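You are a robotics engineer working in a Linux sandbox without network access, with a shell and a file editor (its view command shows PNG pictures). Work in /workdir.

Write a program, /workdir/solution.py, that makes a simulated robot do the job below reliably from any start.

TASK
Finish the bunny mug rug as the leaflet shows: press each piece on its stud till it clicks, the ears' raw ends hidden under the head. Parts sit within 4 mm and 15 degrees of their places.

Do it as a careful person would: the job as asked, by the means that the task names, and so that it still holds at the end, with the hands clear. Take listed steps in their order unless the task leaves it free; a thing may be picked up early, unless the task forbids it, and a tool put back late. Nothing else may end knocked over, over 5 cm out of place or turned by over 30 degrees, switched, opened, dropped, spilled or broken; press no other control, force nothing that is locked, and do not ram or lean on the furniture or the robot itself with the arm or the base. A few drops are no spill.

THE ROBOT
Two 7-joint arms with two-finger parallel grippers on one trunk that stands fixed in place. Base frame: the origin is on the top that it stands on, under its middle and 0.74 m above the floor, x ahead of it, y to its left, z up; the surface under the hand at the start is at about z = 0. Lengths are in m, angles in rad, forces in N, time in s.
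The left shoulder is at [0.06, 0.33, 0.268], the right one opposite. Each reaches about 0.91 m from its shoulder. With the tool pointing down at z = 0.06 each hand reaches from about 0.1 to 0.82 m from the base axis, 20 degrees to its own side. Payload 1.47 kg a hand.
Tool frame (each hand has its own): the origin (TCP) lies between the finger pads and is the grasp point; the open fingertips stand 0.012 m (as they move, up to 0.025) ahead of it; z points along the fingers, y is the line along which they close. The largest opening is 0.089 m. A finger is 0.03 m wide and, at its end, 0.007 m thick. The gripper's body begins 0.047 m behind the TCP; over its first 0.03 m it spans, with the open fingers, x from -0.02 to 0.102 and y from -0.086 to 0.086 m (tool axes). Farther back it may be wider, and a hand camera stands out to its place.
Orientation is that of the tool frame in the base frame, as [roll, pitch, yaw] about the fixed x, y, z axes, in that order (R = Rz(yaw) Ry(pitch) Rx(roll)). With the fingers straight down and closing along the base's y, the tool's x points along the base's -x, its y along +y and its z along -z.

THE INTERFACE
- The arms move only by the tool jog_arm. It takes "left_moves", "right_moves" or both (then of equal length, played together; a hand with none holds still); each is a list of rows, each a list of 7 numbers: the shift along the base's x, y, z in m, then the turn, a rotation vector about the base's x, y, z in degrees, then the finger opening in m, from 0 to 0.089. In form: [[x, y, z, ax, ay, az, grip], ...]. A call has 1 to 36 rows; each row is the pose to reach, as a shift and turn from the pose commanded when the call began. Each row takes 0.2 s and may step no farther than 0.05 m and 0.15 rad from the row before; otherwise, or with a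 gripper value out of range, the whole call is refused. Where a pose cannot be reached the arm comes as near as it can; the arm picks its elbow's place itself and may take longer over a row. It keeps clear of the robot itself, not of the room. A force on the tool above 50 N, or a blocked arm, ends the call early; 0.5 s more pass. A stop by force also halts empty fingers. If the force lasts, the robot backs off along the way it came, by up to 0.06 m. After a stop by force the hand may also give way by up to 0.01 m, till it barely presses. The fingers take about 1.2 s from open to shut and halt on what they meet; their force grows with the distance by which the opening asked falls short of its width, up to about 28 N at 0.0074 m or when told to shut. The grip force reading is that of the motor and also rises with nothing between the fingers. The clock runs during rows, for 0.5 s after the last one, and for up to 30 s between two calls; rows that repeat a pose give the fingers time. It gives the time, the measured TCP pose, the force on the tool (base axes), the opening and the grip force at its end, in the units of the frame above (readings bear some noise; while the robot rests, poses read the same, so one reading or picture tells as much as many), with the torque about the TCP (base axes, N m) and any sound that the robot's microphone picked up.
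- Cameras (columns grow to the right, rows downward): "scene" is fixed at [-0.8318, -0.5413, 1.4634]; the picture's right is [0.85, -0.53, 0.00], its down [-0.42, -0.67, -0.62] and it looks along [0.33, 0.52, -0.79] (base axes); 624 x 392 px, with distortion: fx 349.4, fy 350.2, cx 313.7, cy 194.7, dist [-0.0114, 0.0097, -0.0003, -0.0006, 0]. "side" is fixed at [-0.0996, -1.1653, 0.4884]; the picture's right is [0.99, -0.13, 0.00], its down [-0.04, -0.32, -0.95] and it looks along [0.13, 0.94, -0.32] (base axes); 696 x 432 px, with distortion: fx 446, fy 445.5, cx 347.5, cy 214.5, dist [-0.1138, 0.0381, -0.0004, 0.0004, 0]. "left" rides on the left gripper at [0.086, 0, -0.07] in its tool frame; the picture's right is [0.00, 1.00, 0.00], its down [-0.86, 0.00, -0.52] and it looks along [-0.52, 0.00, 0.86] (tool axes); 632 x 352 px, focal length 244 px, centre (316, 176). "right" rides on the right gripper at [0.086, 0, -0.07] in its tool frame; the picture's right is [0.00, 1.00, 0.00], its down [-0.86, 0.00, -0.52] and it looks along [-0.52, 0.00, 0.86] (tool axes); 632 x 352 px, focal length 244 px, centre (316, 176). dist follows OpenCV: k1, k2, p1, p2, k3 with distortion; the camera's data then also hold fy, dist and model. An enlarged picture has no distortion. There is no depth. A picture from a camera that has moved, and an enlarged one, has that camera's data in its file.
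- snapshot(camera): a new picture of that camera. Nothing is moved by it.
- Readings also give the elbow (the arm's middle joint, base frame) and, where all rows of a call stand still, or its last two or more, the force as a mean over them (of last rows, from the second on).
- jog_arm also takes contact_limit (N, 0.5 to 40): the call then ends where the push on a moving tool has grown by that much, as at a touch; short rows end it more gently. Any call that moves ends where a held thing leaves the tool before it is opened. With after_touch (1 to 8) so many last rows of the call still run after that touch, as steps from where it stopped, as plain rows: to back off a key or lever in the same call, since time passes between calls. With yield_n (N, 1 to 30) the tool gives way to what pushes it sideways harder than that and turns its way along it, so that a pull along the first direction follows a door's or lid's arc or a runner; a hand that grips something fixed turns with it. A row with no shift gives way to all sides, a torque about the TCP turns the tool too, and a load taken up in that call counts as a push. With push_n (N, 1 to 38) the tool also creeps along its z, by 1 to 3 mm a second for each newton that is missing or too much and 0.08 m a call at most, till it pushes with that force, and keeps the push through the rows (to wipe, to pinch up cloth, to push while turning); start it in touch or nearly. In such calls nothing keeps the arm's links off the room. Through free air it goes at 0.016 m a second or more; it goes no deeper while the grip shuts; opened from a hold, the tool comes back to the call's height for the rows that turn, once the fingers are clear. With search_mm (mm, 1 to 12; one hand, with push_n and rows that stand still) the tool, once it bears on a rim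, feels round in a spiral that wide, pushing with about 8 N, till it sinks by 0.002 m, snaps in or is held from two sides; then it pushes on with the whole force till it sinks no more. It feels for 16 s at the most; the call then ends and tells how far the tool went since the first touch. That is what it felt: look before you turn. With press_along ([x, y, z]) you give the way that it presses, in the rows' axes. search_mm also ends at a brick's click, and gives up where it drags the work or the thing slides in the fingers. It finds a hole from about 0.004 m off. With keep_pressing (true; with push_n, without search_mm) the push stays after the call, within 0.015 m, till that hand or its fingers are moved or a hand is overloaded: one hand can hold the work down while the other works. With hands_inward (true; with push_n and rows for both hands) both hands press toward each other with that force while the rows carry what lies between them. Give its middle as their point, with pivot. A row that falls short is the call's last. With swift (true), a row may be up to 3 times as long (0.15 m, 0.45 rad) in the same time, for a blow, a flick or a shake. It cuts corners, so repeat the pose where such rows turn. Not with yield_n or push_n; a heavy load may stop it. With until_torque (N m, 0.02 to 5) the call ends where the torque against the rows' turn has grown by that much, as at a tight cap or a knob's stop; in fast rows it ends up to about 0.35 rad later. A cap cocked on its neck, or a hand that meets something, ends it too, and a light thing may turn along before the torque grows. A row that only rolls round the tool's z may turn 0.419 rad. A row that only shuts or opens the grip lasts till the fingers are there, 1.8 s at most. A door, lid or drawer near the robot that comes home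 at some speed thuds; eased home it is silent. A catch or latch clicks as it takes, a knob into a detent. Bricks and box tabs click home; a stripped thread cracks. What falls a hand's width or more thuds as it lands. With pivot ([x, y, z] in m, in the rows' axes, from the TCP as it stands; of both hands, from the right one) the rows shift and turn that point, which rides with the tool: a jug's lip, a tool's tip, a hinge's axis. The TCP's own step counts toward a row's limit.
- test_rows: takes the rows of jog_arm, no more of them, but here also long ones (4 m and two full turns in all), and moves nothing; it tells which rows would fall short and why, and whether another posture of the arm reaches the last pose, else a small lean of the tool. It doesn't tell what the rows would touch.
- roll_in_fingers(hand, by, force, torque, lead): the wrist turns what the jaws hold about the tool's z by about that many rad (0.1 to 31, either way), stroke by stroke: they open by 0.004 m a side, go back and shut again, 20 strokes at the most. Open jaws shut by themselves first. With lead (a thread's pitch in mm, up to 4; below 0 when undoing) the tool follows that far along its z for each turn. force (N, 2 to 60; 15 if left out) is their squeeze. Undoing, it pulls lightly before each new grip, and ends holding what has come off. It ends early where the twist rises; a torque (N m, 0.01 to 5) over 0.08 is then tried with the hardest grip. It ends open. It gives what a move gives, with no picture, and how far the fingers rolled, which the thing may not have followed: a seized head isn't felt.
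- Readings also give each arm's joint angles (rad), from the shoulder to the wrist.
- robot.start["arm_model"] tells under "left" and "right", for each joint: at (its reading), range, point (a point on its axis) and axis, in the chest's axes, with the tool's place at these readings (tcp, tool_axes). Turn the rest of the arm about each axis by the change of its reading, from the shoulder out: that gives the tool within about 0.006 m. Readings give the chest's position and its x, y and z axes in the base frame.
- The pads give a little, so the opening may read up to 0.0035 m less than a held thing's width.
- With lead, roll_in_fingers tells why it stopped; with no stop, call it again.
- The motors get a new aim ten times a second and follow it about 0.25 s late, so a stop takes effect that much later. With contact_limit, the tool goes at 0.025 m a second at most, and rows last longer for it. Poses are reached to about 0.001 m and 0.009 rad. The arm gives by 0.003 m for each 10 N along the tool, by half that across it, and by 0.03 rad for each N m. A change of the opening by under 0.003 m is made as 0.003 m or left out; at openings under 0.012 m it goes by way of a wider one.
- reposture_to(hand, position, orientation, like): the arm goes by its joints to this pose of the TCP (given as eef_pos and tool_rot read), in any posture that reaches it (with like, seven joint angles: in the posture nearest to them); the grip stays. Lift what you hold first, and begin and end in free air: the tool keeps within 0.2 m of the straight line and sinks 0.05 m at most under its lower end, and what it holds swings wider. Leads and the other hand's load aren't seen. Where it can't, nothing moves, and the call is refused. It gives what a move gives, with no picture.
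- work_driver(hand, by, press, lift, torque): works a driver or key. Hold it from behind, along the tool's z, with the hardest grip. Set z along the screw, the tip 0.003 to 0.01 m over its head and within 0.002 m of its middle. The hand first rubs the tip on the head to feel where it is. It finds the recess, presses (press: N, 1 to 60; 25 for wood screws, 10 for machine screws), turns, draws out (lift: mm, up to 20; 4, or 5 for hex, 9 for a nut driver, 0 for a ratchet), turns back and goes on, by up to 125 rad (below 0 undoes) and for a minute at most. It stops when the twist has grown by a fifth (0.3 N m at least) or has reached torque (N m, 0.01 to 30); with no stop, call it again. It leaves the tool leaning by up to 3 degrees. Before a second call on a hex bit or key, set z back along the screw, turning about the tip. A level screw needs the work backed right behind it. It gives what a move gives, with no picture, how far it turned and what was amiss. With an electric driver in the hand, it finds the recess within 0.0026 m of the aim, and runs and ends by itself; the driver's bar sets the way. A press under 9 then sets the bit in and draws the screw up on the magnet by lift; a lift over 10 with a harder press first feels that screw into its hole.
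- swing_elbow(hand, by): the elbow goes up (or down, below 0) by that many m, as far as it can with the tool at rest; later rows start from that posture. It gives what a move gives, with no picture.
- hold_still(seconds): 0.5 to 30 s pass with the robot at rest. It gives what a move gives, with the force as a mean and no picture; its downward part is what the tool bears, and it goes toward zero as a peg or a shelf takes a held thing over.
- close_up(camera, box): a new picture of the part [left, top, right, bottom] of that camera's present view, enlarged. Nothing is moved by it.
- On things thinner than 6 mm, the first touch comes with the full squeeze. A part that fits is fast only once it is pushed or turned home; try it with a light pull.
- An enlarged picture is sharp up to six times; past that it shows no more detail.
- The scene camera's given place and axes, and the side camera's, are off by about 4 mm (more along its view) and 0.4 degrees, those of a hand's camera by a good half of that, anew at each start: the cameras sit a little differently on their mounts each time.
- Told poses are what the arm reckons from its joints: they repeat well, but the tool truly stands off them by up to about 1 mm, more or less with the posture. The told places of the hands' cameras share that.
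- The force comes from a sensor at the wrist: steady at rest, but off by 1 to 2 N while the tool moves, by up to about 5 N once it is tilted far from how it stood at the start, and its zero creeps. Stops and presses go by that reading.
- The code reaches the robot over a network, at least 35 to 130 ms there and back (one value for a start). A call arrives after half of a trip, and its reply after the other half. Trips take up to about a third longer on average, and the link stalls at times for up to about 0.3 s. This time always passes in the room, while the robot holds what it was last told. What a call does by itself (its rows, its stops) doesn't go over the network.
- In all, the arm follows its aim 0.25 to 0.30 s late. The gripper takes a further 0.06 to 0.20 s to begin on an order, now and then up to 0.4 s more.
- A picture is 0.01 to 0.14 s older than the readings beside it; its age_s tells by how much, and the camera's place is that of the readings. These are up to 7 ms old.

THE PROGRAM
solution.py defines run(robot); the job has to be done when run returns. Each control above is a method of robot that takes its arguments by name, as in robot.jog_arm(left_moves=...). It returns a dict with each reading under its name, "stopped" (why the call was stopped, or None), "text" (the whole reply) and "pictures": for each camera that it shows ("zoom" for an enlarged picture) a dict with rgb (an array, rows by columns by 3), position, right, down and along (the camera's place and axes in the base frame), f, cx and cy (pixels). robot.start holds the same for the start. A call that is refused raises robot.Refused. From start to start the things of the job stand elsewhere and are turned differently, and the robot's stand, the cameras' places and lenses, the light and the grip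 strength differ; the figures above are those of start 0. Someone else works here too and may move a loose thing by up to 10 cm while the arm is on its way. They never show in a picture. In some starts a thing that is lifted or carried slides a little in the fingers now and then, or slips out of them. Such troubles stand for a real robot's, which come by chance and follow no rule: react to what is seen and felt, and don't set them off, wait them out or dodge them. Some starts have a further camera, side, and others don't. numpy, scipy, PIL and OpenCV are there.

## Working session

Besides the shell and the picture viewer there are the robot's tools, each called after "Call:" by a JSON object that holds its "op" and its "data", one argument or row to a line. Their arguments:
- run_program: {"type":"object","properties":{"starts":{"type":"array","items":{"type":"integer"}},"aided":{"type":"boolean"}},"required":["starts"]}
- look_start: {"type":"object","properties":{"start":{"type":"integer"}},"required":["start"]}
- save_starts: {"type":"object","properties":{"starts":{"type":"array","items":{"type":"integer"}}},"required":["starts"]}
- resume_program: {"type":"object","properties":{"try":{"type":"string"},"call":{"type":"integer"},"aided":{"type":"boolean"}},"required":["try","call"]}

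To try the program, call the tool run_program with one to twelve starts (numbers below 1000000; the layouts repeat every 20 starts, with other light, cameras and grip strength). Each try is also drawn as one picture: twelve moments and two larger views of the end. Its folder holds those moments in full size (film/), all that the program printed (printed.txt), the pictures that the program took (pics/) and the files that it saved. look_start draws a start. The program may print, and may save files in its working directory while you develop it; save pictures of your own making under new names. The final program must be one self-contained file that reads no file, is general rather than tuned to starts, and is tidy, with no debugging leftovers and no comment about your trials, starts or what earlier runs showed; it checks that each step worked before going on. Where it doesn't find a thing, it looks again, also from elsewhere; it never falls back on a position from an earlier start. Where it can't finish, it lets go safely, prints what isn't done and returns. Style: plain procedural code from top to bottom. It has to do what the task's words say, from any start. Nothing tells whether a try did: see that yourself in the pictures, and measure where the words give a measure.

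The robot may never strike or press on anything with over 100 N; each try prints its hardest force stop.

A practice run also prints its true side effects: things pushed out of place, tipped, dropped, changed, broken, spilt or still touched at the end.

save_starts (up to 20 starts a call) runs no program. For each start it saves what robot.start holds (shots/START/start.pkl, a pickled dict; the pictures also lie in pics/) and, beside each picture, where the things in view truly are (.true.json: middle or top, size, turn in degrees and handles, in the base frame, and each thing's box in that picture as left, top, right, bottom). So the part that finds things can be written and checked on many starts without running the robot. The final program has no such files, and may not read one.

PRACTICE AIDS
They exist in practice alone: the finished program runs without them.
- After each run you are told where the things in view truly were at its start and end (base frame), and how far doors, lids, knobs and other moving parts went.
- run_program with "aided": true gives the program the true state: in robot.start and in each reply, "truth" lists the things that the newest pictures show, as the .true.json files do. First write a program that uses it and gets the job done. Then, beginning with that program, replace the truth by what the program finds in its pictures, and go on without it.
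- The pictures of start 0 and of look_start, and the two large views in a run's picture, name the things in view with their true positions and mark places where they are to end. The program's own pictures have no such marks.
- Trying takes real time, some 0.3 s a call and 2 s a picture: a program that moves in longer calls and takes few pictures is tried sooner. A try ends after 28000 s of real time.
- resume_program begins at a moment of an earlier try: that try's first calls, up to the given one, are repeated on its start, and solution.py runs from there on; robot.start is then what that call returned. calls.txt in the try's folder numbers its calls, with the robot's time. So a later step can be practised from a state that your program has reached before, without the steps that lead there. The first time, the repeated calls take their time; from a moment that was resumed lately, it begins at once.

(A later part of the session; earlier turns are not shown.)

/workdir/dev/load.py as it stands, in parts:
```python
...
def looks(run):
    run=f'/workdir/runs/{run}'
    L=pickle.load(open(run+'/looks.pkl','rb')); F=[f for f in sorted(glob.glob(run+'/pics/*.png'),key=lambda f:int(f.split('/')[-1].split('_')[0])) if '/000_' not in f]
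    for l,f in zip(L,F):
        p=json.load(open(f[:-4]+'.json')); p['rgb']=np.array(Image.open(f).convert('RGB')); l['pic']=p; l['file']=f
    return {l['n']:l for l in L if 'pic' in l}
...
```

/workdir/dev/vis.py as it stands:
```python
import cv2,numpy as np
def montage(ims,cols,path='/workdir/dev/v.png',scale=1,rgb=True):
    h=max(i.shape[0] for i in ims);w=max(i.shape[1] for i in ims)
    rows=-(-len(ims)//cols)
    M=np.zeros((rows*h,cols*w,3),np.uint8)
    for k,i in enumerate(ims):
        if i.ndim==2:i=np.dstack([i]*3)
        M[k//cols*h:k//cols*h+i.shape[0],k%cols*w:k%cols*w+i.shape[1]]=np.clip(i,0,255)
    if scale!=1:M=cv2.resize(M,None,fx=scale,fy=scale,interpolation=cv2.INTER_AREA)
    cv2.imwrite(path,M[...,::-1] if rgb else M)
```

Call:
{"op": "run_program", "data": {
  "starts": [0,16,17,18],
  "aided": true
}}

```text
start 0: the program ran to its end; ended at 2463 s after 1208 calls; force stops 0; side effects: none; picture: runs/025_start0/film.png
truly, at the start (base frame, m): padded floral ear middle [0.347, 0.319, 0.008], turned 81.0 degrees; padded floral ear middle [0.25, -0.36, 0.008], turned -135.0 degrees; felt paw middle [0.237, 0.078, 0.008], turned -52.0 degrees; felt paw middle [0.244, -0.227, 0.008], turned -134.0 degrees; dotted bow middle [0.306, 0.221, 0.008], turned 98.0 degrees; felt carrot middle [0.454, -0.411, 0.008], turned 101.0 degrees; felt bunny head middle [0.205, 0.17, 0.01], turned 79.0 degrees; button eye middle [0.503, -0.267, 0.008], turned 88.0 degrees; button eye middle [0.199, -0.085, 0.008], turned 29.0 degrees; button nose middle [0.517, -0.371, 0.008], turned -160.0 degrees; bunny mug rug middle [0.387, -0.03, 0.014], turned -90.0 degrees; leaflet middle [0.677, -0.03, 0.133], turned -90.0 degrees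; teal class mat middle [0.382, -0.03, 0.002], turned -90.0 degrees
truly, at the end (base frame, m): padded floral ear middle [0.437, 0.061, 0.015], turned -91.0 degrees; padded floral ear middle [0.437, 0.019, 0.015], turned -90.0 degrees; felt paw middle [0.309, 0.086, 0.015], turned -90.0 degrees; felt paw middle [0.308, -0.006, 0.015], turned -90.0 degrees; dotted bow middle [0.308, 0.04, 0.015], turned 89.0 degrees; felt carrot middle [0.414, -0.034, 0.015], turned -91.0 degrees; felt bunny head middle [0.313, -0.59, 0.036], turned -28.0 degrees; button eye middle [0.503, -0.267, 0.008], turned 88.0 degrees; button eye middle [0.199, -0.085, 0.008], turned 29.0 degrees; button nose middle [0.517, -0.371, 0.008], turned -160.0 degrees; red fabric middle [0.314, -0.574, 0.016], its own corners [[0.375, -0.631, 0.016], [0.322, -0.479, 0.003], [0.317, -0.616, 0.02], [0.293, -0.731, 0.001]], 21% lying open
gave up head
Every piece has clicked; all are in place.
Not done: head, nose, left eye, right eye
calls 1208 surveys 19 steps 39

start 16: the program ran to its end; ended at 3412 s after 1804 calls; force stops 0; side effects: none; picture: runs/025_start16/film.png
truly, at the start (base frame, m): padded floral ear middle [0.45, 0.212, 0.008], turned -147.0 degrees; padded floral ear middle [0.421, -0.283, 0.008], turned -62.0 degrees; felt paw middle [0.228, 0.061, 0.008], turned -10.0 degrees; felt paw middle [0.279, -0.41, 0.008], turned -52.0 degrees; dotted bow middle [0.539, 0.253, 0.008], turned 128.0 degrees; felt carrot middle [0.244, -0.325, 0.008], turned 53.0 degrees; felt bunny head middle [0.326, 0.244, 0.01], turned -72.0 degrees; button eye middle [0.531, -0.015, 0.008], turned -121.0 degrees; button eye middle [0.284, -0.244, 0.008], turned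 174.0 degrees; bunny mug rug middle [0.387, -0.08, 0.014], turned -90.0 degrees; teal class mat middle [0.382, -0.08, 0.002], turned -90.0 degrees; leaflet middle [0.677, -0.08, 0.133], turned -90.0 degrees
truly, at the end (base frame, m): padded floral ear middle [0.355, -0.009, 0.015], turned -94.0 degrees; padded floral ear middle [0.352, -0.051, 0.015], turned -94.0 degrees; felt paw middle [0.182, 0.046, 0.005], turned -1.0 degrees; felt paw middle [0.279, -0.41, 0.008], turned -52.0 degrees; dotted bow middle [0.225, -0.02, 0.015], turned 87.0 degrees; felt carrot middle [0.43, -0.151, 0.008], turned -93.0 degrees; felt bunny head middle [0.273, -0.024, 0.028], turned -94.0 degrees; button eye middle [0.27, -0.04, 0.036], turned -150.0 degrees; button eye middle [0.284, -0.244, 0.008], turned 174.0 degrees; button nose middle [0.266, -0.023, 0.036], turned 173.0 degrees; red fabric middle [0.314, -0.623, 0.021], its own corners [[0.376, -0.675, 0.014], [0.322, -0.529, 0.003], [0.314, -0.665, 0.045], [0.292, -0.782, 0.001]], 20% lying open
gave up left eye
gave up right eye
gave up left paw
gave up right paw
gave up carrot
Every piece has clicked; all are in place.
Not done: left eye, right eye, left paw, right paw, carrot
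calls 1804 surveys 25 steps 65

start 17: the program ran to its end; ended at 3613 s after 1798 calls; force stops 0; side effects: none; picture: runs/025_start17/film.png
truly, at the start (base frame, m): padded floral ear middle [0.42, 0.182, 0.008], turned -82.0 degrees; padded floral ear middle [0.535, -0.291, 0.008], turned -76.0 degrees; felt paw middle [0.457, 0.342, 0.008], turned 122.0 degrees; felt paw middle [0.225, -0.29, 0.008], turned -135.0 degrees; dotted bow middle [0.352, 0.361, 0.007], turned 112.0 degrees; felt carrot middle [0.389, -0.368, 0.008], turned 178.0 degrees; felt bunny head middle [0.234, 0.243, 0.01], turned 36.0 degrees; button eye middle [0.529, -0.067, 0.008], turned -158.0 degrees; button eye middle [0.292, -0.369, 0.008], turned -85.0 degrees; button nose middle [0.439, -0.368, 0.008], turned 69.0 degrees; bunny mug rug middle [0.387, -0.03, 0.014], turned -90.0 degrees; teal class mat middle [0.382, -0.03, 0.002], turned -90.0 degrees; leaflet middle [0.677, -0.03, 0.133], turned -90.0 degrees
truly, at the end (base frame, m): padded floral ear middle [0.45, 0.051, 0.015], turned -91.0 degrees; padded floral ear middle [0.449, 0.01, 0.015], turned -90.0 degrees; felt paw middle [0.322, 0.079, 0.015], turned -89.0 degrees; felt paw middle [0.32, -0.013, 0.015], turned -91.0 degrees; dotted bow middle [0.321, 0.033, 0.015], turned 89.0 degrees; felt carrot middle [0.425, -0.043, 0.015], turned -91.0 degrees; felt bunny head middle [0.369, 0.032, 0.028], turned -91.0 degrees; button eye middle [0.377, 0.051, 0.036], turned -170.0 degrees; button nose middle [0.362, 0.032, 0.036], turned -151.0 degrees; red fabric middle [0.314, -0.573, 0.021], its own corners [[0.376, -0.625, 0.014], [0.322, -0.479, 0.003], [0.314, -0.615, 0.045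], [0.292, -0.732, 0.001]], 20% lying open
gave up right eye
Every piece has clicked; all are in place.
Not done: right eye
calls 1798 surveys 28 steps 60

start 18: the program ran to its end; ended at 3467 s after 1759 calls; force stops 0; side effects: none; picture: runs/025_start18/film.png
truly, at the start (base frame, m): padded floral ear middle [0.436, 0.424, 0.008], turned -22.0 degrees; padded floral ear middle [0.451, -0.153, 0.008], turned -68.0 degrees; felt paw middle [0.517, 0.348, 0.008], turned -34.0 degrees; felt paw middle [0.248, -0.233, 0.008], turned -162.0 degrees; dotted bow middle [0.527, 0.24, 0.008], turned -126.0 degrees; felt carrot middle [0.189, -0.135, 0.008], turned 67.0 degrees; felt bunny head middle [0.302, 0.399, 0.01], turned 46.0 degrees; button eye middle [0.459, -0.292, 0.008], turned 94.0 degrees; bunny mug rug middle [0.387, 0.07, 0.014], turned -90.0 degrees; leaflet middle [0.677, 0.07, 0.133], turned -90.0 degrees; teal class mat middle [0.382, 0.07, 0.002], turned -90.0 degrees
truly, at the end (base frame, m): padded floral ear middle [0.421, 0.246, 0.015], turned -100.0 degrees; padded floral ear middle [0.415, 0.205, 0.015], turned -99.0 degrees; felt paw middle [0.297, 0.292, 0.015], turned -98.0 degrees; felt paw middle [0.3, 0.102, 0.015], turned -113.0 degrees; dotted bow middle [0.321, 0.284, 0.031], turned -121.0 degrees; felt carrot middle [0.383, 0.157, 0.015], turned -99.0 degrees; felt bunny head middle [0.338, 0.239, 0.028], turned -98.0 degrees; button eye middle [0.34, 0.257, 0.038], turned 109.0 degrees; button eye middle [0.459, -0.292, 0.008], turned 94.0 degrees; button nose middle [0.331, 0.24, 0.036], turned 57.0 degrees; red fabric middle [0.314, -0.473, 0.021], its own corners [[0.376, -0.525, 0.014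], [0.322, -0.379, 0.003], [0.314, -0.515, 0.045], [0.292, -0.632, 0.001]], 20% lying open
gave up left eye
gave up right eye
gave up right paw
gave up bow
Every piece has clicked; all are in place.
Not done: left eye, right eye, right paw, bow
calls 1759 surveys 27 steps 66
```

```bash
cd /workdir; for s in 0 16 17 18; do echo == $s; grep -h "DROP\|GAVE\|Error" runs/025_start$s/log.txt | sed 's/  */ /g; s/\[ /[/g' | cut -c1-120; done
```

```text
== 0
 61 DROP ear [364. 271. 47. 141.] rug [386. -29.] T(353,304,z3,y161,t0)
109 DROP ear [439. 55. 46. 0.] rug [386. -28.] T(439,55,z10,y2,t1)
209 DROP ear [391. -113. 46. -15.] rug [385. -29.] T(357,-196,z1,y-26,t7)
265 DROP ear [437. 13. 46. 0.] rug [385. -29.] T(435,13,z10,y0,t2)
368 DROP head [337. 86. 50. 59.] rug [384. -23.] T(331,101,z5,y72,t9)
426 DROP head [378. 121. 49. 44.] rug [385. -23.] T(384,142,z2,y56,t6)
571 GAVE UP head
614 DROP paw [305. 83. 47. 15.] rug [384. -24.] T(303,78,z10,y33,t10)
671 DROP paw [309. 84. 46. 0.] rug [385. -24.] T(309,83,z11,y2,t0)
760 DROP paw [307. -1. 46. -1.] rug [383. -19.] T(305,-52,z10,y-10,t0)
817 DROP paw [308. -0. 47. -0.] rug [383. -17.] T(306,-24,z10,y-8,t0)
924 DROP carrot [418. -119. 47. -52.] rug [383. -21.] T(428,-162,z2,y-68,t10)
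984 DROP carrot [414. -71. 47. -15.] rug [383. -19.] T(422,-127,z10,y-27,t0)
1072 DROP bow [306. 42. 46. 0.] rug [382. -20.] T(305,39,z10,y-177,t12)
1128 DROP bow [308. 43. 45. -0.] rug [383. -20.] T(299,41,z10,y-178,t13)
== 16
 62 DROP ear [441. 4. 46. 0.] rug [389. -78.] T(442,45,z10,y-10,t0)
132 DROP ear [441. 59. 45. -4.] rug [388. -80.] T(439,115,z3,y-9,t0)
210 DROP ear [427. -213. 46. 20.] rug [387. -79.] T(420,-284,z3,y27,t0)
255 DROP ear [430. -180. 47. 16.] rug [387. -79.] T(420,-258,z3,y24,t0)
337 DROP head [347. 80. 49. 7.] rug [385. -81.] T(336,159,z3,y12,t0)
380 DROP head [344. 101. 50. 8.] rug [386. -80.] T(336,160,z3,y11,t0)
457 DROP nose [334. -55. 47. -34.] rug [387. -79.] T(325,-76,z10,y-103,t0)
513 DROP nose [352. -19. 47. 0.] rug [387. -80.] T(351,-19,z32,y-97,t0)
603 DROP eye [367. 2. 47. 0.] rug [387. -79.] T(362,0,z30,y-30,t23)
655 DROP eye [369. 1. 46. 0.] rug [389. -79.] T(368,33,z9,y-98,t90)
807 GAVE UP left eye
820 DROP eye [369. -37. 47. -0.] rug [389. -80.] T(383,-35,z31,y-101,t180)
880 DROP eye [369. -40. 47. 1.] rug [389. -82.] T(373,8,z31,y-99,t180)
1035 GAVE UP right eye
1164 GAVE UP left paw
1334 GAVE UP right paw
1392 DROP carrot [290. -121. 47. -36.] rug [256. -82.] T(299,-147,z12,y-55,t2)
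1451 DROP carrot [320. -118. 46. -20.] rug [257. -81.] T(373,-157,z3,y-33,t10)
1587 GAVE UP carrot
1604 DROP bow [411. 166. 46. -98.] rug [257. -81.] T(435,207,z3,y-119,t0)
1646 DROP bow [384. 120. 46. 33.] rug [257. -86.] T(411,165,z3,y-132,t0)
== 17
 59 DROP ear [436. 86. 45. 2.] rug [387. -30.] T(417,179,z3,y9,t0)
115 DROP ear [439. 54. 46. -0.] rug [386. -30.] T(426,122,z2,y7,t11)
245 DROP ear [462. -143. 46. -168.] rug [384. -29.] T(463,-158,z10,y178,t0)
305 DROP ear [447. -63. 47. -65.] rug [385. -30.] T(450,-88,z10,y-84,t0)
468 DROP head [311. 207. 50. 104.] rug [386. -30.] T(304,233,z3,y121,t0)
513 DROP head [345. 80. 49. 28.] rug [385. -30.] T(336,113,z1,y48,t9)
611 DROP nose [372. -33. 48. -16.] rug [391. -27.] T(390,-116,z10,y-143,t0)
663 DROP nose [359. 34. 47. -1.] rug [392. -28.] T(359,35,z32,y-61,t0)
746 DROP eye [411. 5. 48. -1.] rug [392. -28.] T(455,-57,z10,y-71,t0)
800 DROP eye [373. 53. 47. -2.] rug [392. -28.] T(375,54,z32,y-76,t0)
885 DROP eye [361. -49. 48. -1.] rug [393. -28.] T(349,-122,z10,y16,t0)
1095 GAVE UP right eye
1126 DROP paw [357. 149. 47. 58.] rug [393. -28.] T(363,166,z3,y74,t0)
1166 DROP paw [343. 129. 48. 40.] rug [392. -28.] T(352,143,z3,y55,t0)
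1283 DROP paw [311. -143. 47. -23.] rug [391. -27.] T(306,-222,z3,y-34,t0)
1324 DROP paw [316. -47. 47. -7.] rug [393. -28.] T(311,-143,z10,y-22,t0)
1477 DROP carrot [401. -240. 47. -58.] rug [392. -28.] T(398,-310,z3,y-68,t0)
1523 DROP carrot [410. -174. 47. -35.] rug [394. -28.] T(404,-250,z3,y-48,t0)
1674 DROP bow [319. 36. 45. -2.] rug [393. -28.] T(321,47,z12,y-180,t12)
1731 DROP bow [320. 34. 44. -1.] rug [394. -30.] T(258,44,z3,y-179,t0)
== 18
 63 DROP ear [439. 314. 47. 41.] rug [388. 69.] T(437,372,z3,y57,t0)
109 DROP ear [441. 152. 47. 0.] rug [388. 69.] T(438,147,z10,y-2,t2)
235 DROP ear [439. 110. 46. 1.] rug [387. 69.] T(436,112,z10,y0,t2)
290 DROP ear [405. 172. 47. -4.] rug [387. 70.] T(439,158,z10,y-1,t0)
381 DROP head [358. 136. 49. 0.] rug [387. 74.] T(359,143,z13,y1,t12)
445 DROP head [359. 137. 49. -0.] rug [387. 75.] T(362,140,z20,y-1,t6)
555 DROP nose [336. 107. 47. 1.] rug [382. 74.] T(313,36,z10,y76,t0)
609 DROP nose [347. 135. 48. 0.] rug [382. 74.] T(349,130,z30,y86,t21)
689 DROP eye [329. 102. 47. 55.] rug [382. 73.] T(325,100,z7,y46,t90)
772 DROP eye [332. 126. 48. -27.] rug [382. 74.] T(316,115,z8,y50,t90)
876 GAVE UP left eye
995 DROP eye [349. 257. 47. 49.] rug [356. 168.] T(354,265,z28,y-125,t90)
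1029 GAVE UP right eye
1077 DROP paw [321. 296. 46. -2.] rug [359. 171.] T(361,313,z1,y14,t21)
1138 DROP paw [325. 308. 47. -3.] rug [359. 170.] T(363,349,z3,y10,t0)
1213 DROP paw [303. 166. 47. -13.] rug [357. 172.] T(300,101,z10,y-24,t0)
1361 GAVE UP right paw
1395 DROP carrot [338. -37. 46. -146.] rug [357. 171.] T(326,-67,z3,y-160,t0)
1437 DROP carrot [386. 155. 47. -9.] rug [357. 172.] T(391,153,z10,y-6,t6)
1545 DROP bow [386. 241. 45. -82.] rug [355. 173.] T(404,242,z20,y81,t0)
1725 DROP bow [303. 246. 45. -9.] rug [357. 173.] T(321,284,z8,y-31,t59)
1756 GAVE UP bow
```

```bash
cd /workdir && ./lg 025_start0 426 575 | grep -v "^ *[0-9]* \(STEP\|->\)" | sed 's/rug \[.*\] mat \[[^]]*\] \[[^]]*\]//' | cut -c1-170
```

```text
426 DROP head [378. 121. 49. 44.] rug [385. -23.] T(384,142,z2,y56,t6)
454 SURVEY True  head(382,143) paw(244,-226) paw(236,79) nose(514,-373) carrot(453,-412) eye(501,-266) eye(200,-84) 
459 locate head [1.2 -0.2 0.3 1.4 -0.3 -0.7] @ [382 143 3 58] s0.78 m 53 T(384,142,z2,y56,t6)
459 grasp right SHIFT r0.576 wrist-116 lean-0.26 W70.9
461 lower left [0.3 -0.4 0.] F[0. 0.2 -0.9] w80.7 g0.1
464 pick False F[-0.3 0.4 -1.3] w61.1 g2.8
473 locate head LOW s0.22 [383.7 142.8 3. 59.9] T(91,-760,z213,y30,t20)
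473 approach None
477 ! reposture_to [] [-0.353, -0.644, 0.262, 2.379, 0.159, 1.395, -0.168]
492 ! None ['heard: thud']
495 ! reposture_to [] [-0.339, -0.648, 0.253, 2.384, 0.154, 1.388, -0.162]
504 SURVEY True  head(332,-450) paw(243,-226) paw(236,79) nose(514,-372) carrot(453,-410) eye(201,-85) eye(501,-268
508 locate head None @ [332 -450 0 144] s0.41 m 1 T(313,-590,z19,y62,t17)
508 approach None
535 SURVEY True  head(310,-451) paw(244,-226) paw(236,79) nose(514,-370) carrot(453,-410) eye(502,-268) eye(201,-84)
542 locate head None @ [310 -451 0 50] s0.47 m 3 T(313,-590,z19,y62,t17)
542 approach None
562 ! reposture_to [] [-0.339, -0.644, 0.255, 2.381, 0.152, 1.393, -0.166]
571 SURVEY True  head(598,-448) paw(244,-226) paw(236,79) nose(514,-372) carrot(453,-410) eye(501,-266) eye(201,-84) 
571 approach None
571 GAVE UP head
```

```bash
cd /workdir && ./lg 025_start16 655 1340 | grep -v "^ *[0-9]* \(STEP\|->\|approach\)" | sed 's/ mat \[[^]]*\] \[[^]]*\]//; s/; the commanded.*//' | cut -c1-150 | grep -v reposture | head -120
```

```text
655 DROP eye [369. 1. 46. 0.] rug [389. -79.] T(368,33,z9,y-98,t90)
683 SURVEY True rug [389.2 -80. 3. -0.1] bow(540,254) paw(280,-410) paw(230,62) carrot(244,-325) eye(286,-244) eye(369,32)
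689 locate eye [-0.6 -2. 0.7 0. -0.1 0.2] @ [369 32 9 0] s0.57 m 45 T(368,33,z9,y-98,t90)
689 grasp left SHIFT r0.429 wrist119 lean0.35 W13.5
692 lower left [0.3 -0.6 6.1] F[-0.6 0.1 -0.6] w23.0 g0.1
694 ! stopped in row 3 (left hand): the held thing left the tool
695 pick False F[-0.5 0.3 -0.4] w3.9 g0.1
703 locate eye [2.5 4.5 -0.5 0. -0.1 -0.3] @ [368 30 9 0] s0.51 m 45 T(370,35,z7,y-124,t90)
703 grasp right SHIFT r0.481 wrist25 lean0.35 W13.5
705 lower left [0.1 0.4 -0.6] F[0.8 -0.8 -1.9] w23.0 g0.0
708 pick True F[0.8 -1. -1.9] w16.4 g28.0
711 lower left [0.5 0.1 0.1] F[0.8 -1.1 -2.] w16.4 g27.5
713 put down [366.4 96.5 3. -0.4]
716 locate eye [0.7 -0.4 0. 0. -0.1 -0.1] @ [366 97 3 0] s0.73 m 54 T(366,97,z2,y-126,t90)
716 grasp right fits r0.531 wrist35 lean-0.00 W13.4
718 lower left [0.5 0.1 -0.2] F[1. -1.1 -1.6] w23.8 g0.1
720 see eye [-0. -1.4 0. 0. -0. 0.] @ [367 96 3 0] m 46 T(367,97,z2,y-128,t89)
722 pick True F[1. -1.1 -2.] w16.4 g28.5
726 see eye [0.3 -1.1 0. 0. -0. -0.] @ [370 2 47 0] m 69 T(370,4,z47,y-127,t89)
729 see eye [-0.4 0.4 -0. 0. -0. -0.] @ [368 -3 43 1] m 65 T(368,1,z42,y-127,t88)
732 lower left [0.2 0.7 6.3] F[0.7 -0.9 -0.4] w16.4 g27.9
737 see eye None @ [369 -2 31 1] m 19 T(370,11,z31,y-104,t180)
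737 press_home False
740 locate eye [1.4 12. -0.7 0. 0.2 -0.8] @ [369 -2 30 1] s0.81 m 79 T(370,11,z31,y-104,t180)
740 grasp right SHIFT r0.460 wrist-2 lean-0.00 W13.5
742 lower left [0.3 0.1 -0.1] F[0.9 -1.1 -1.6] w23.0 g0.2
745 pick True F[1.1 -1. -2.] w14.0 g27.8
749 lower left [0.7 0.1 1.6] F[0.9 -1. -1.1] w14.0 g28.0
751 put down [366.7 96.6 3. 0.8]
755 locate eye [1.8 0.1 -0. 0. -0.6 -0.8] @ [367 97 3 1] s0.82 m 68 
755 grasp right fits r0.532 wrist36 lean-0.00 W13.4
757 lower left [0.4 -0.2 -0.1] F[1.2 -1.2 -1.7] w23.0 g0.1
759 see eye [0.7 -0. 0. 0. 0. -0.] @ [369 97 3 1] m 61 T(369,97,z3,y-103,t179)
761 pick True F[1.1 -1. -1.6] w14.0 g24.0
766 see eye [0.1 -0.2 0. 0.] @ [369 0 47 0] m 89 T(368,1,z47,y-104,t179)
769 see eye [0.2 0.2 0. 0. 0. -0.] @ [367 -1 43 1] m 88 T(366,-1,z42,y-103,t179)
772 lower left [0.5 0.3 7.1] F[1.2 -1.2 -0.2] w14.0 g24.1
777 lower left [0.1 -0.2 2.2] F[1.2 -1. -1.3] w14.0 g24.0
779 put down [366.1 96.3 3. 1.]
783 locate eye [2.1 -0.1 -0. 0. -0.4 -0.6] @ [366 96 3 1] s0.83 m 67 
783 grasp right fits r0.532 wrist36 lean-0.00 W13.4
785 lower left [0. 0.5 0.4] F[1.1 -0.9 -1.8] w22.6 g0.0
787 see eye [0.9 0.1 0. 0. 0. -0.] @ [368 96 3 1] m 61 T(368,97,z3,y-101,t180)
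789 pick True F[1.2 -0.7 -1.9] w13.7 g24.8
794 see eye [-0.2 -0.1 0. 0.] @ [369 1 48 0] m 91 T(368,1,z47,y-102,t180)
797 see eye [0.4 0. 0. 0. 0. -0.] @ [368 -2 43 1] m 89 T(367,-1,z42,y-101,t179)
800 lower left [0.3 0.4 6.9] F[1.3 -0.7 -0.5] w13.7 g25.1
805 lower left [0.8 0.5 2.6] F[1.1 -1. -1.1] w13.7 g24.9
807 put down [366.8 97.1 3. 1.4]
807 GAVE UP left eye
811 locate eye [-0.8 0.1 -0. 0. -0.1 -0.8] @ [367 97 3 1] s0.84 m 66 
811 grasp right fits r0.520 wrist37 lean-0.00 W13.4
813 lower left [0.6 0.7 -0.1] F[1.3 -0.8 -1.7] w22.6 g0.1
815 see eye [1.2 -0.5 0. 0. 0. -0.] @ [366 97 3 1] m 63 T(367,98,z3,y-100,t180)
817 pick True F[1.4 -0.7 -1.7] w13.7 g25.1
820 DROP eye [369. -37. 47. -0.] rug [389. -80.] T(383,-35,z31,y-101,t180)
850 SURVEY True rug [389. -82.4 3. 0.4] bow(540,254) paw(280,-410) paw(230,62) carrot(246,-325) eye(286,-244) eye(386,-31)
854 locate eye [-1.5 -1.6 0.1 0. -0.2 0.2] @ [386 -31 30 0] s0.71 m 78 T(383,-35,z31,y-101,t180)
854 grasp left SHIFT r0.486 wrist-42 lean-0.00 W13.4
857 lower left [0.5 -0.2 1.9] F[-1. 0.8 0.4] w23.0 g0.1
860 pick True F[-0.3 0.3 -0.6] w13.7 g27.6
865 lower left [0.4 -0.4 3.9] F[-0.9 0.2 0.] w13.7 g27.6
867 put down [381.4 94.3 3. 0.5]
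871 locate eye [2.2 -0.4 -0. 0. -0.3 0.5] @ [381 94 3 1] s0.86 m 66 T(382,92,z3,y-101,t180)
871 grasp left fits r0.405 wrist-53 lean-0.00 W13.4
873 lower left [0.1 -0.1 -0.5] F[-0.8 0.4 -0.4] w22.6 g0.0
875 see eye [1.6 0.6 0. 0. 0. -0.] @ [384 94 3 1] m 60 T(384,92,z3,y-102,t180)
877 pick True F[-0.6 0. -0.4] w13.7 g26.2
880 DROP eye [369. -40. 47. 1.] rug [389. -82.] T(373,8,z31,y-99,t180)
908 SURVEY True rug [389. -81.3 3. 0.1] bow(540,254) paw(280,-410) paw(230,62) carrot(246,-324) eye(375,7) eye(286,-244)
913 locate eye [-1.7 0.5 -0.9 0. 0.9 -0.6] @ [375 7 30 0] s0.75 m 81 T(373,8,z31,y-99,t180)
913 grasp right SHIFT r0.460 wrist28 lean-0.00 W13.5
915 lower left [0.3 0.1 -0.2] F[1.4 -1. -1.3] w23.8 g0.0
918 pick True F[1.5 -0.8 -1.6] w14.0 g27.6
923 lower left [0. -0.3 1.4] F[0.9 -1.5 1.1] w14.0 g27.9
925 put down [366.3 96. 3. 0.5]
929 locate eye [1.6 0.8 -0. 0. 0.3 -0.5] @ [366 96 3 1] s0.83 m 68 T(367,97,z3,y-99,t180)
929 grasp right fits r0.521 wrist37 lean-0.00 W13.4
931 lower left [-0.4 -0.2 0.] F[1.3 -1.3 -1.3] w23.0 g0.0
933 see eye [0.4 -0.8 0. 0. 0. -0.] @ [368 97 3 1] m 60 T(367,97,z3,y-99,t180)
935 pick True F[1.3 -0.7 -1.4] w13.7 g24.6
940 see eye [-0.2 0. -0. 0.] @ [369 -38 47 0] m 77 T(369,-38,z47,y-99,t180)
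943 see eye [0.1 0. 0. 0. 0. -0.] @ [368 -40 44 1] m 80 T(367,-39,z44,y-98,t180)
946 lower left [0.1 0.9 6.] F[1.3 -1.4 0.] w13.7 g24.9
951 see eye [0. 1.9 -0.1 0. -0. -0.1] @ [368 -40 32 1] m 52 T(367,-35,z30,y-97,t146)
956 lower left [0. 0.8 5.] F[1.6 -1. -0.2] w0.0 g22.1
967 press [2, 6, 8, 10, 14, 17, 21, 27, 30, 34, -1]
967 press_home False
971 locate eye [-1.5 8.5 -0.3 0. 0.2 -0.7] @ [368 -38 30 1] s0.76 m 80 T(366,-28,z31,y-83,t180)
975 locate eye [-1. 1.4 -0.7 0. 0.4 0.9] @ [367 -29 30 1] s0.72 m 88 T(366,-28,z31,y-83,t180)
975 grasp right SHIFT r0.430 wrist-89 lean-0.00 W13.5
977 lower left [0.3 -0.6 -0.5] F[1.2 -1.1 -1.2] w22.6 g0.1
980 pick True F[1.3 -1. -2.8] w15.2 g27.9
986 TRAVEL FAILED right [246.1 -24.3 58.8] [136.1 0.1] [-0.7 -0.3 -6.1 0.2 -0.5 0.1] [0.424, -0.059, 0.607, 2.641, 0.07, 0.552, 1.74]
987 lower left [-0. 0.3 36.1] F[1.9 -0.8 -1.5] w15.2 g27.9
989 put down [245.9 -23.3 3. 0.7]
993 locate eye None @ [246 -23 3 1] s0.58 m 18 T(245,-23,z38,y-76,t178)
1021 SURVEY True rug [267.3 -73.6 3. 0.9] bow(540,254) paw(280,-410) paw(230,64) carrot(246,-325) eye(286,-244) eye(206,-124)
1025 locate eye [2.2 0. -0.4 0. -0. 0.3] @ [206 -124 9 0] s0.35 m 37 T(245,-23,z38,y-76,t178)
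1025 grasp left SHIFT r0.477 wrist27 lean-0.00 W13.5
1028 lower left [0.3 0.2 2.6] F[-0.5 0.4 0.3] w23.8 g0.2
1031 pick False F[-0.4 0.2 -0.2] w3.5 g0.0
1035 locate eye None @ [208 -124 9 0] s0.32 m 27 T(245,-23,z38,y-76,t178)
1035 GAVE UP right eye
1060 SURVEY True rug [270.9 -75.3 3. -0.6] bow(540,254) paw(280,-410) paw(230,62) carrot(244,-325) eye(288,-243) eye(234,-10)
1064 locate paw [-1.8 -0.7 0.1 -9.6 -4.3 0.9] @ [230 62 3 90] s0.57 m 66 T(227,61,z3,y81,t2)
1064 grasp right SHIFT r0.428 wrist14 lean0.35 W29.8
1067 lower left [0.4 0.9 14.1] F[1.5 -0.7 0.2] w39.8 g0.4
1069 pick False F[1.1 -0.5 -1.9] w39.8 g0.1
1073 locate paw [-0.8 -0.5 0.1 0. -3.7 1.4] @ [228 61 3 80] s0.58 m 68 T(226,60,z3,y81,t2)
1073 grasp right SHIFT r0.427 wrist28 lean0.35 W30.5
1076 lower left [-0.4 0.8 15.1] F[1. -0.9 0.3] w40.6 g0.0
1078 pick False F[1.1 -0.7 -1.8] w40.6 g0.1
1082 locate paw [0.1 0.1 0. 0.1 -2.8 1.1] @ [227 61 3 80] s0.60 m 68 T(227,60,z3,y81,t1)
1082 grasp right SHIFT r0.427 wrist43 lean0.35 W31.7
1085 lower left [0.3 0.7 14.7] F[1.5 -1.5 1.7] w41.7 g0.4
1087 pick False F[1.3 -0.5 -1.7] w41.7 g0.1
1098 locate paw [0.8 1.2 0.1 -0.1 -4.5 0.8] @ [227 61 3 80] s0.57 m 68 T(227,60,z3,y81,t2)
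1098 grasp left SHIFT r0.314 wrist138 lean0.35 W29.8
1101 lower left [0.7 -0.2 13.9] F[0.1 0.6 2.1] w40.2 g0.0
```

```bash
cd /workdir && cat > dev/t31.py <<'E'
exec(open('/workdir/dev/replay.py').read().split("if __name__")[0])
ims=[]
for spec in sys.argv[1:]:
    run,ns=spec.split(':'); L=looks(run)
    for n in map(int,ns.split(',')): ims.append(L[n]['pic']['rgb'])
montage(ims,3)
E
sed -i "s/    L=pickle.load(open(run+'\/looks.pkl','rb'));/    L=pickle.load(open(run+'\/looks.pkl','rb'));/" dev/load.py
./lg 025_start17 885 1100 | grep -v "^ *[0-9]* \(STEP\|->\|approach\)" | sed 's/rug \[.*\] mat \[[^]]*\] \[[^]]*\]//; s/; the commanded.*//' | cut -c1-150 | grep -v reposture | head -12;  python3 -c "
exec(open('/workdir/dev/load.py').read())
print([n for n in looks('025_start17') if 885<n<915]); print([n for n in looks('025_start18') if 1213<n<1245])"; python3 dev/t31.py 025_start16:689,716,720,740,755,759 025_start0:459 025_start16:975,871
```

```text
885 DROP eye [361. -49. 48. -1.] rug [393. -28.] T(349,-122,z10,y16,t0)
911 SURVEY True  carrot(388,-368) eye(591,184) paw(456,341) paw(225,-289) bow(351,361)
914 locate eye None @ [591 184 0 0] s0.31 m 0 T(375,54,z31,y-80,t0)
942 SURVEY True  carrot(388,-368) eye(592,-246) paw(456,342) paw(226,-289) bow(351,362)
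946 locate eye None @ [592 -246 0 0] s0.31 m 0 T(349,-122,z10,y16,t0)
974 SURVEY True  carrot(388,-368) eye(330,-76) paw(456,342) paw(226,-289) bow(351,361)
978 locate eye [-3.4 1.5 0.4 0. 0.1 -0.2] @ [330 -76 9 0] s0.46 m 37 T(349,-122,z10,y16,t0)
978 grasp left SHIFT r0.484 wrist-18 lean-0.00 W13.5
980 lower left [0.6 -0.3 0.4] F[0.2 0. 1.4] w23.6 g0.1
983 pick False F[0.4 -0.2 1.2] w3.2 g0.0
987 locate eye None @ [327 -75 9 0] s0.44 m 28 T(349,-122,z10,y16,t0)
1013 SURVEY True  carrot(390,-368) eye(574,-13) paw(456,342) paw(226,-289) bow(351,362)
[889, 893, 896, 903, 907, 911, 914]
[1217, 1221, 1225, 1233, 1237, 1241]
```

View /workdir/dev/v.png

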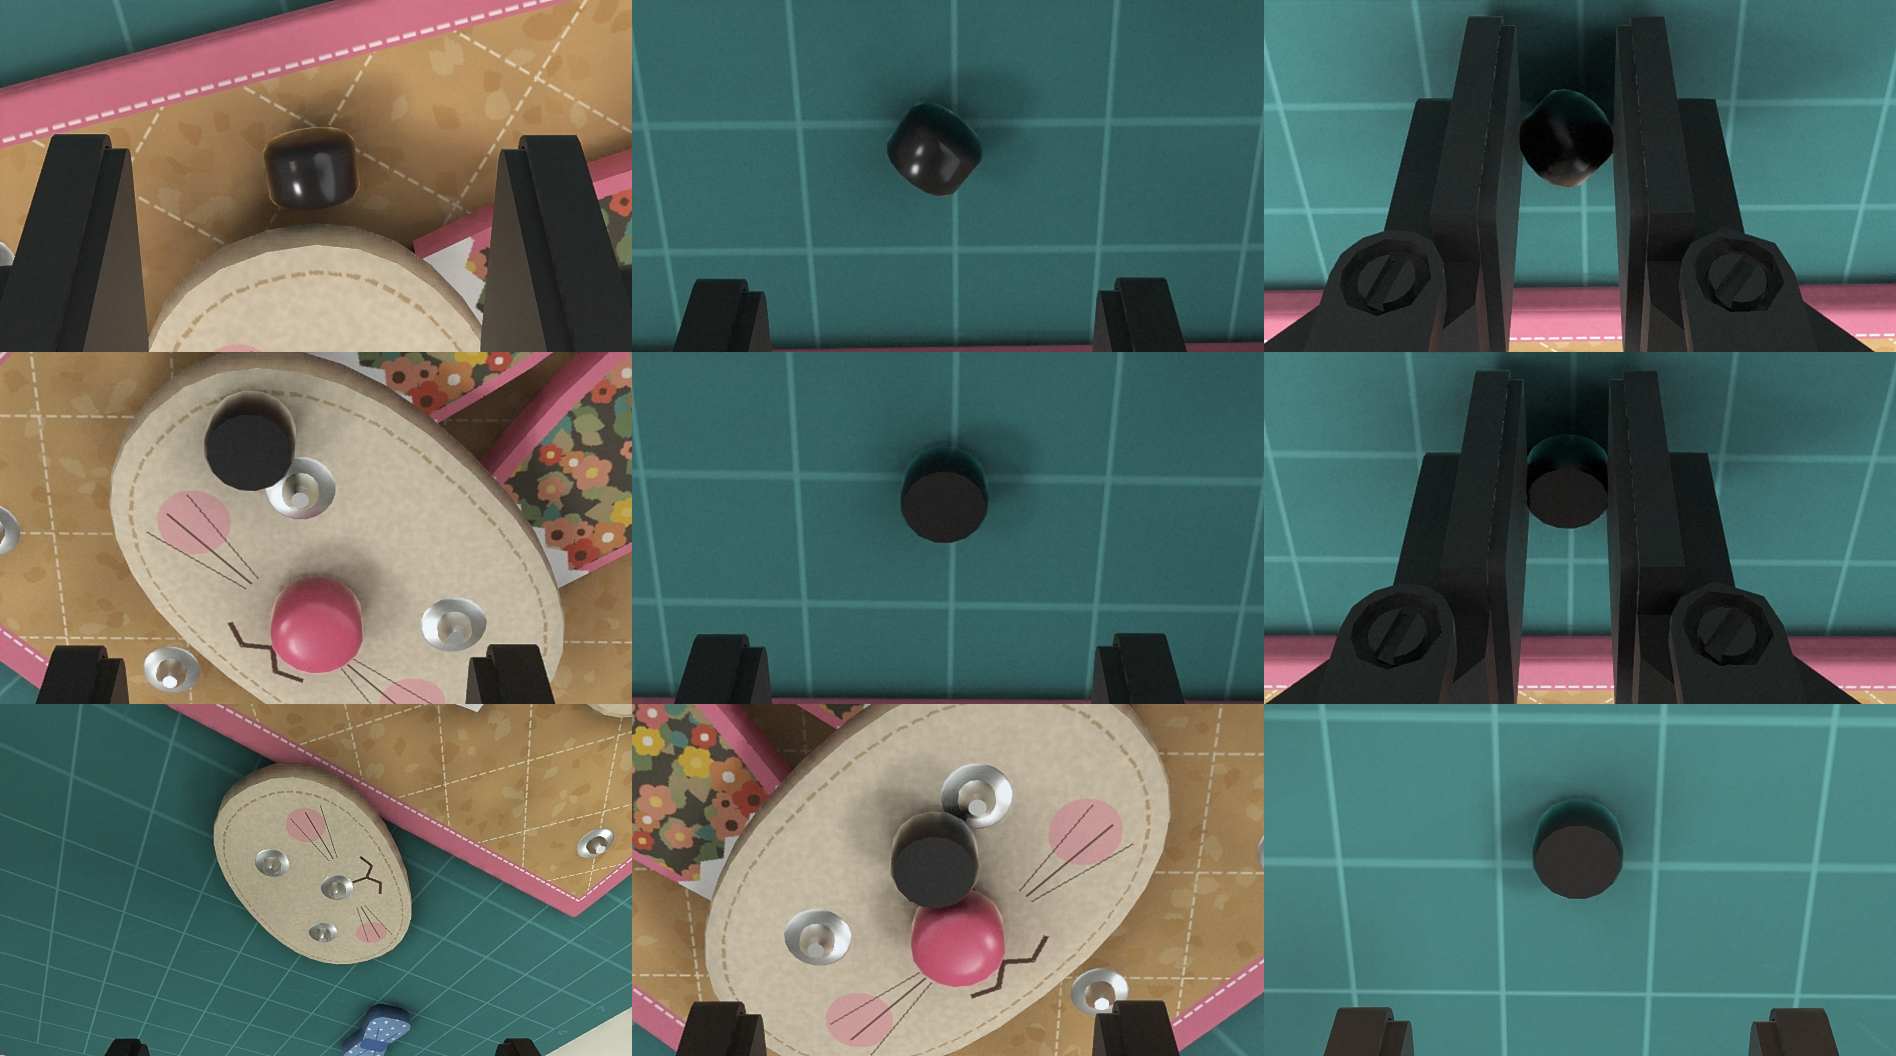

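```bash
cd /workdir && python3 dev/t31.py 025_start17:889,893,896,903,907,978 025_start18:1217,1233,689; ./lg 025_start18 1213 1365 | grep -v "^ *[0-9]* \(STEP\|->\|approach\)" | sed 's/rug \[.*\] mat \[[^]]*\] \[[^]]*\]//; s/; the commanded.*//' | cut -c1-150 | grep -v reposture | head -12;
```

```text
1213 DROP paw [303. 166. 47. -13.] rug [357. 172.] T(300,101,z10,y-24,t0)
1241 SURVEY True  eye(456,-292) eye(291,122) carrot(190,-133) bow(528,240) paw(332,232)
1245 locate paw None @ [332 232 41 196] s0.47 m 18 T(297,290,z10,y-8,t0)
1273 SURVEY True  eye(458,-294) eye(291,122) carrot(189,-131) bow(528,242) paw(328,205)
1277 locate paw None @ [328 205 30 335] s0.46 m 17 T(297,290,z10,y-8,t0)
1304 SURVEY True  eye(456,-292) eye(351,264) carrot(190,-133) bow(528,240) paw(336,268)
1312 locate paw [-28.2 11.3 -4.5 -39.5 -6.3 -4.9] @ [336 268 30 33] s0.58 m 56 T(297,290,z10,y-8,t0)
1315 locate paw [-6.8 9. -6.7 -1.4 -3.4 -0.7] @ [308 279 20 -7] s0.62 m 80 T(297,290,z10,y-8,t0)
1315 grasp left SHIFT r0.245 wrist-28 lean-0.00 W31.7
1317 lower left [0.5 -0.2 0.5] F[0.5 0. -0.7] w41.6 g0.1
1320 pick False F[0.7 0.1 -0.8] w21.6 g0.1
1323 locate paw [-1. 1.1 -8. 0. -2.8 -0.1] @ [301 288 20 -8] s0.63 m 87 T(297,290,z10,y-8,t0)
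```

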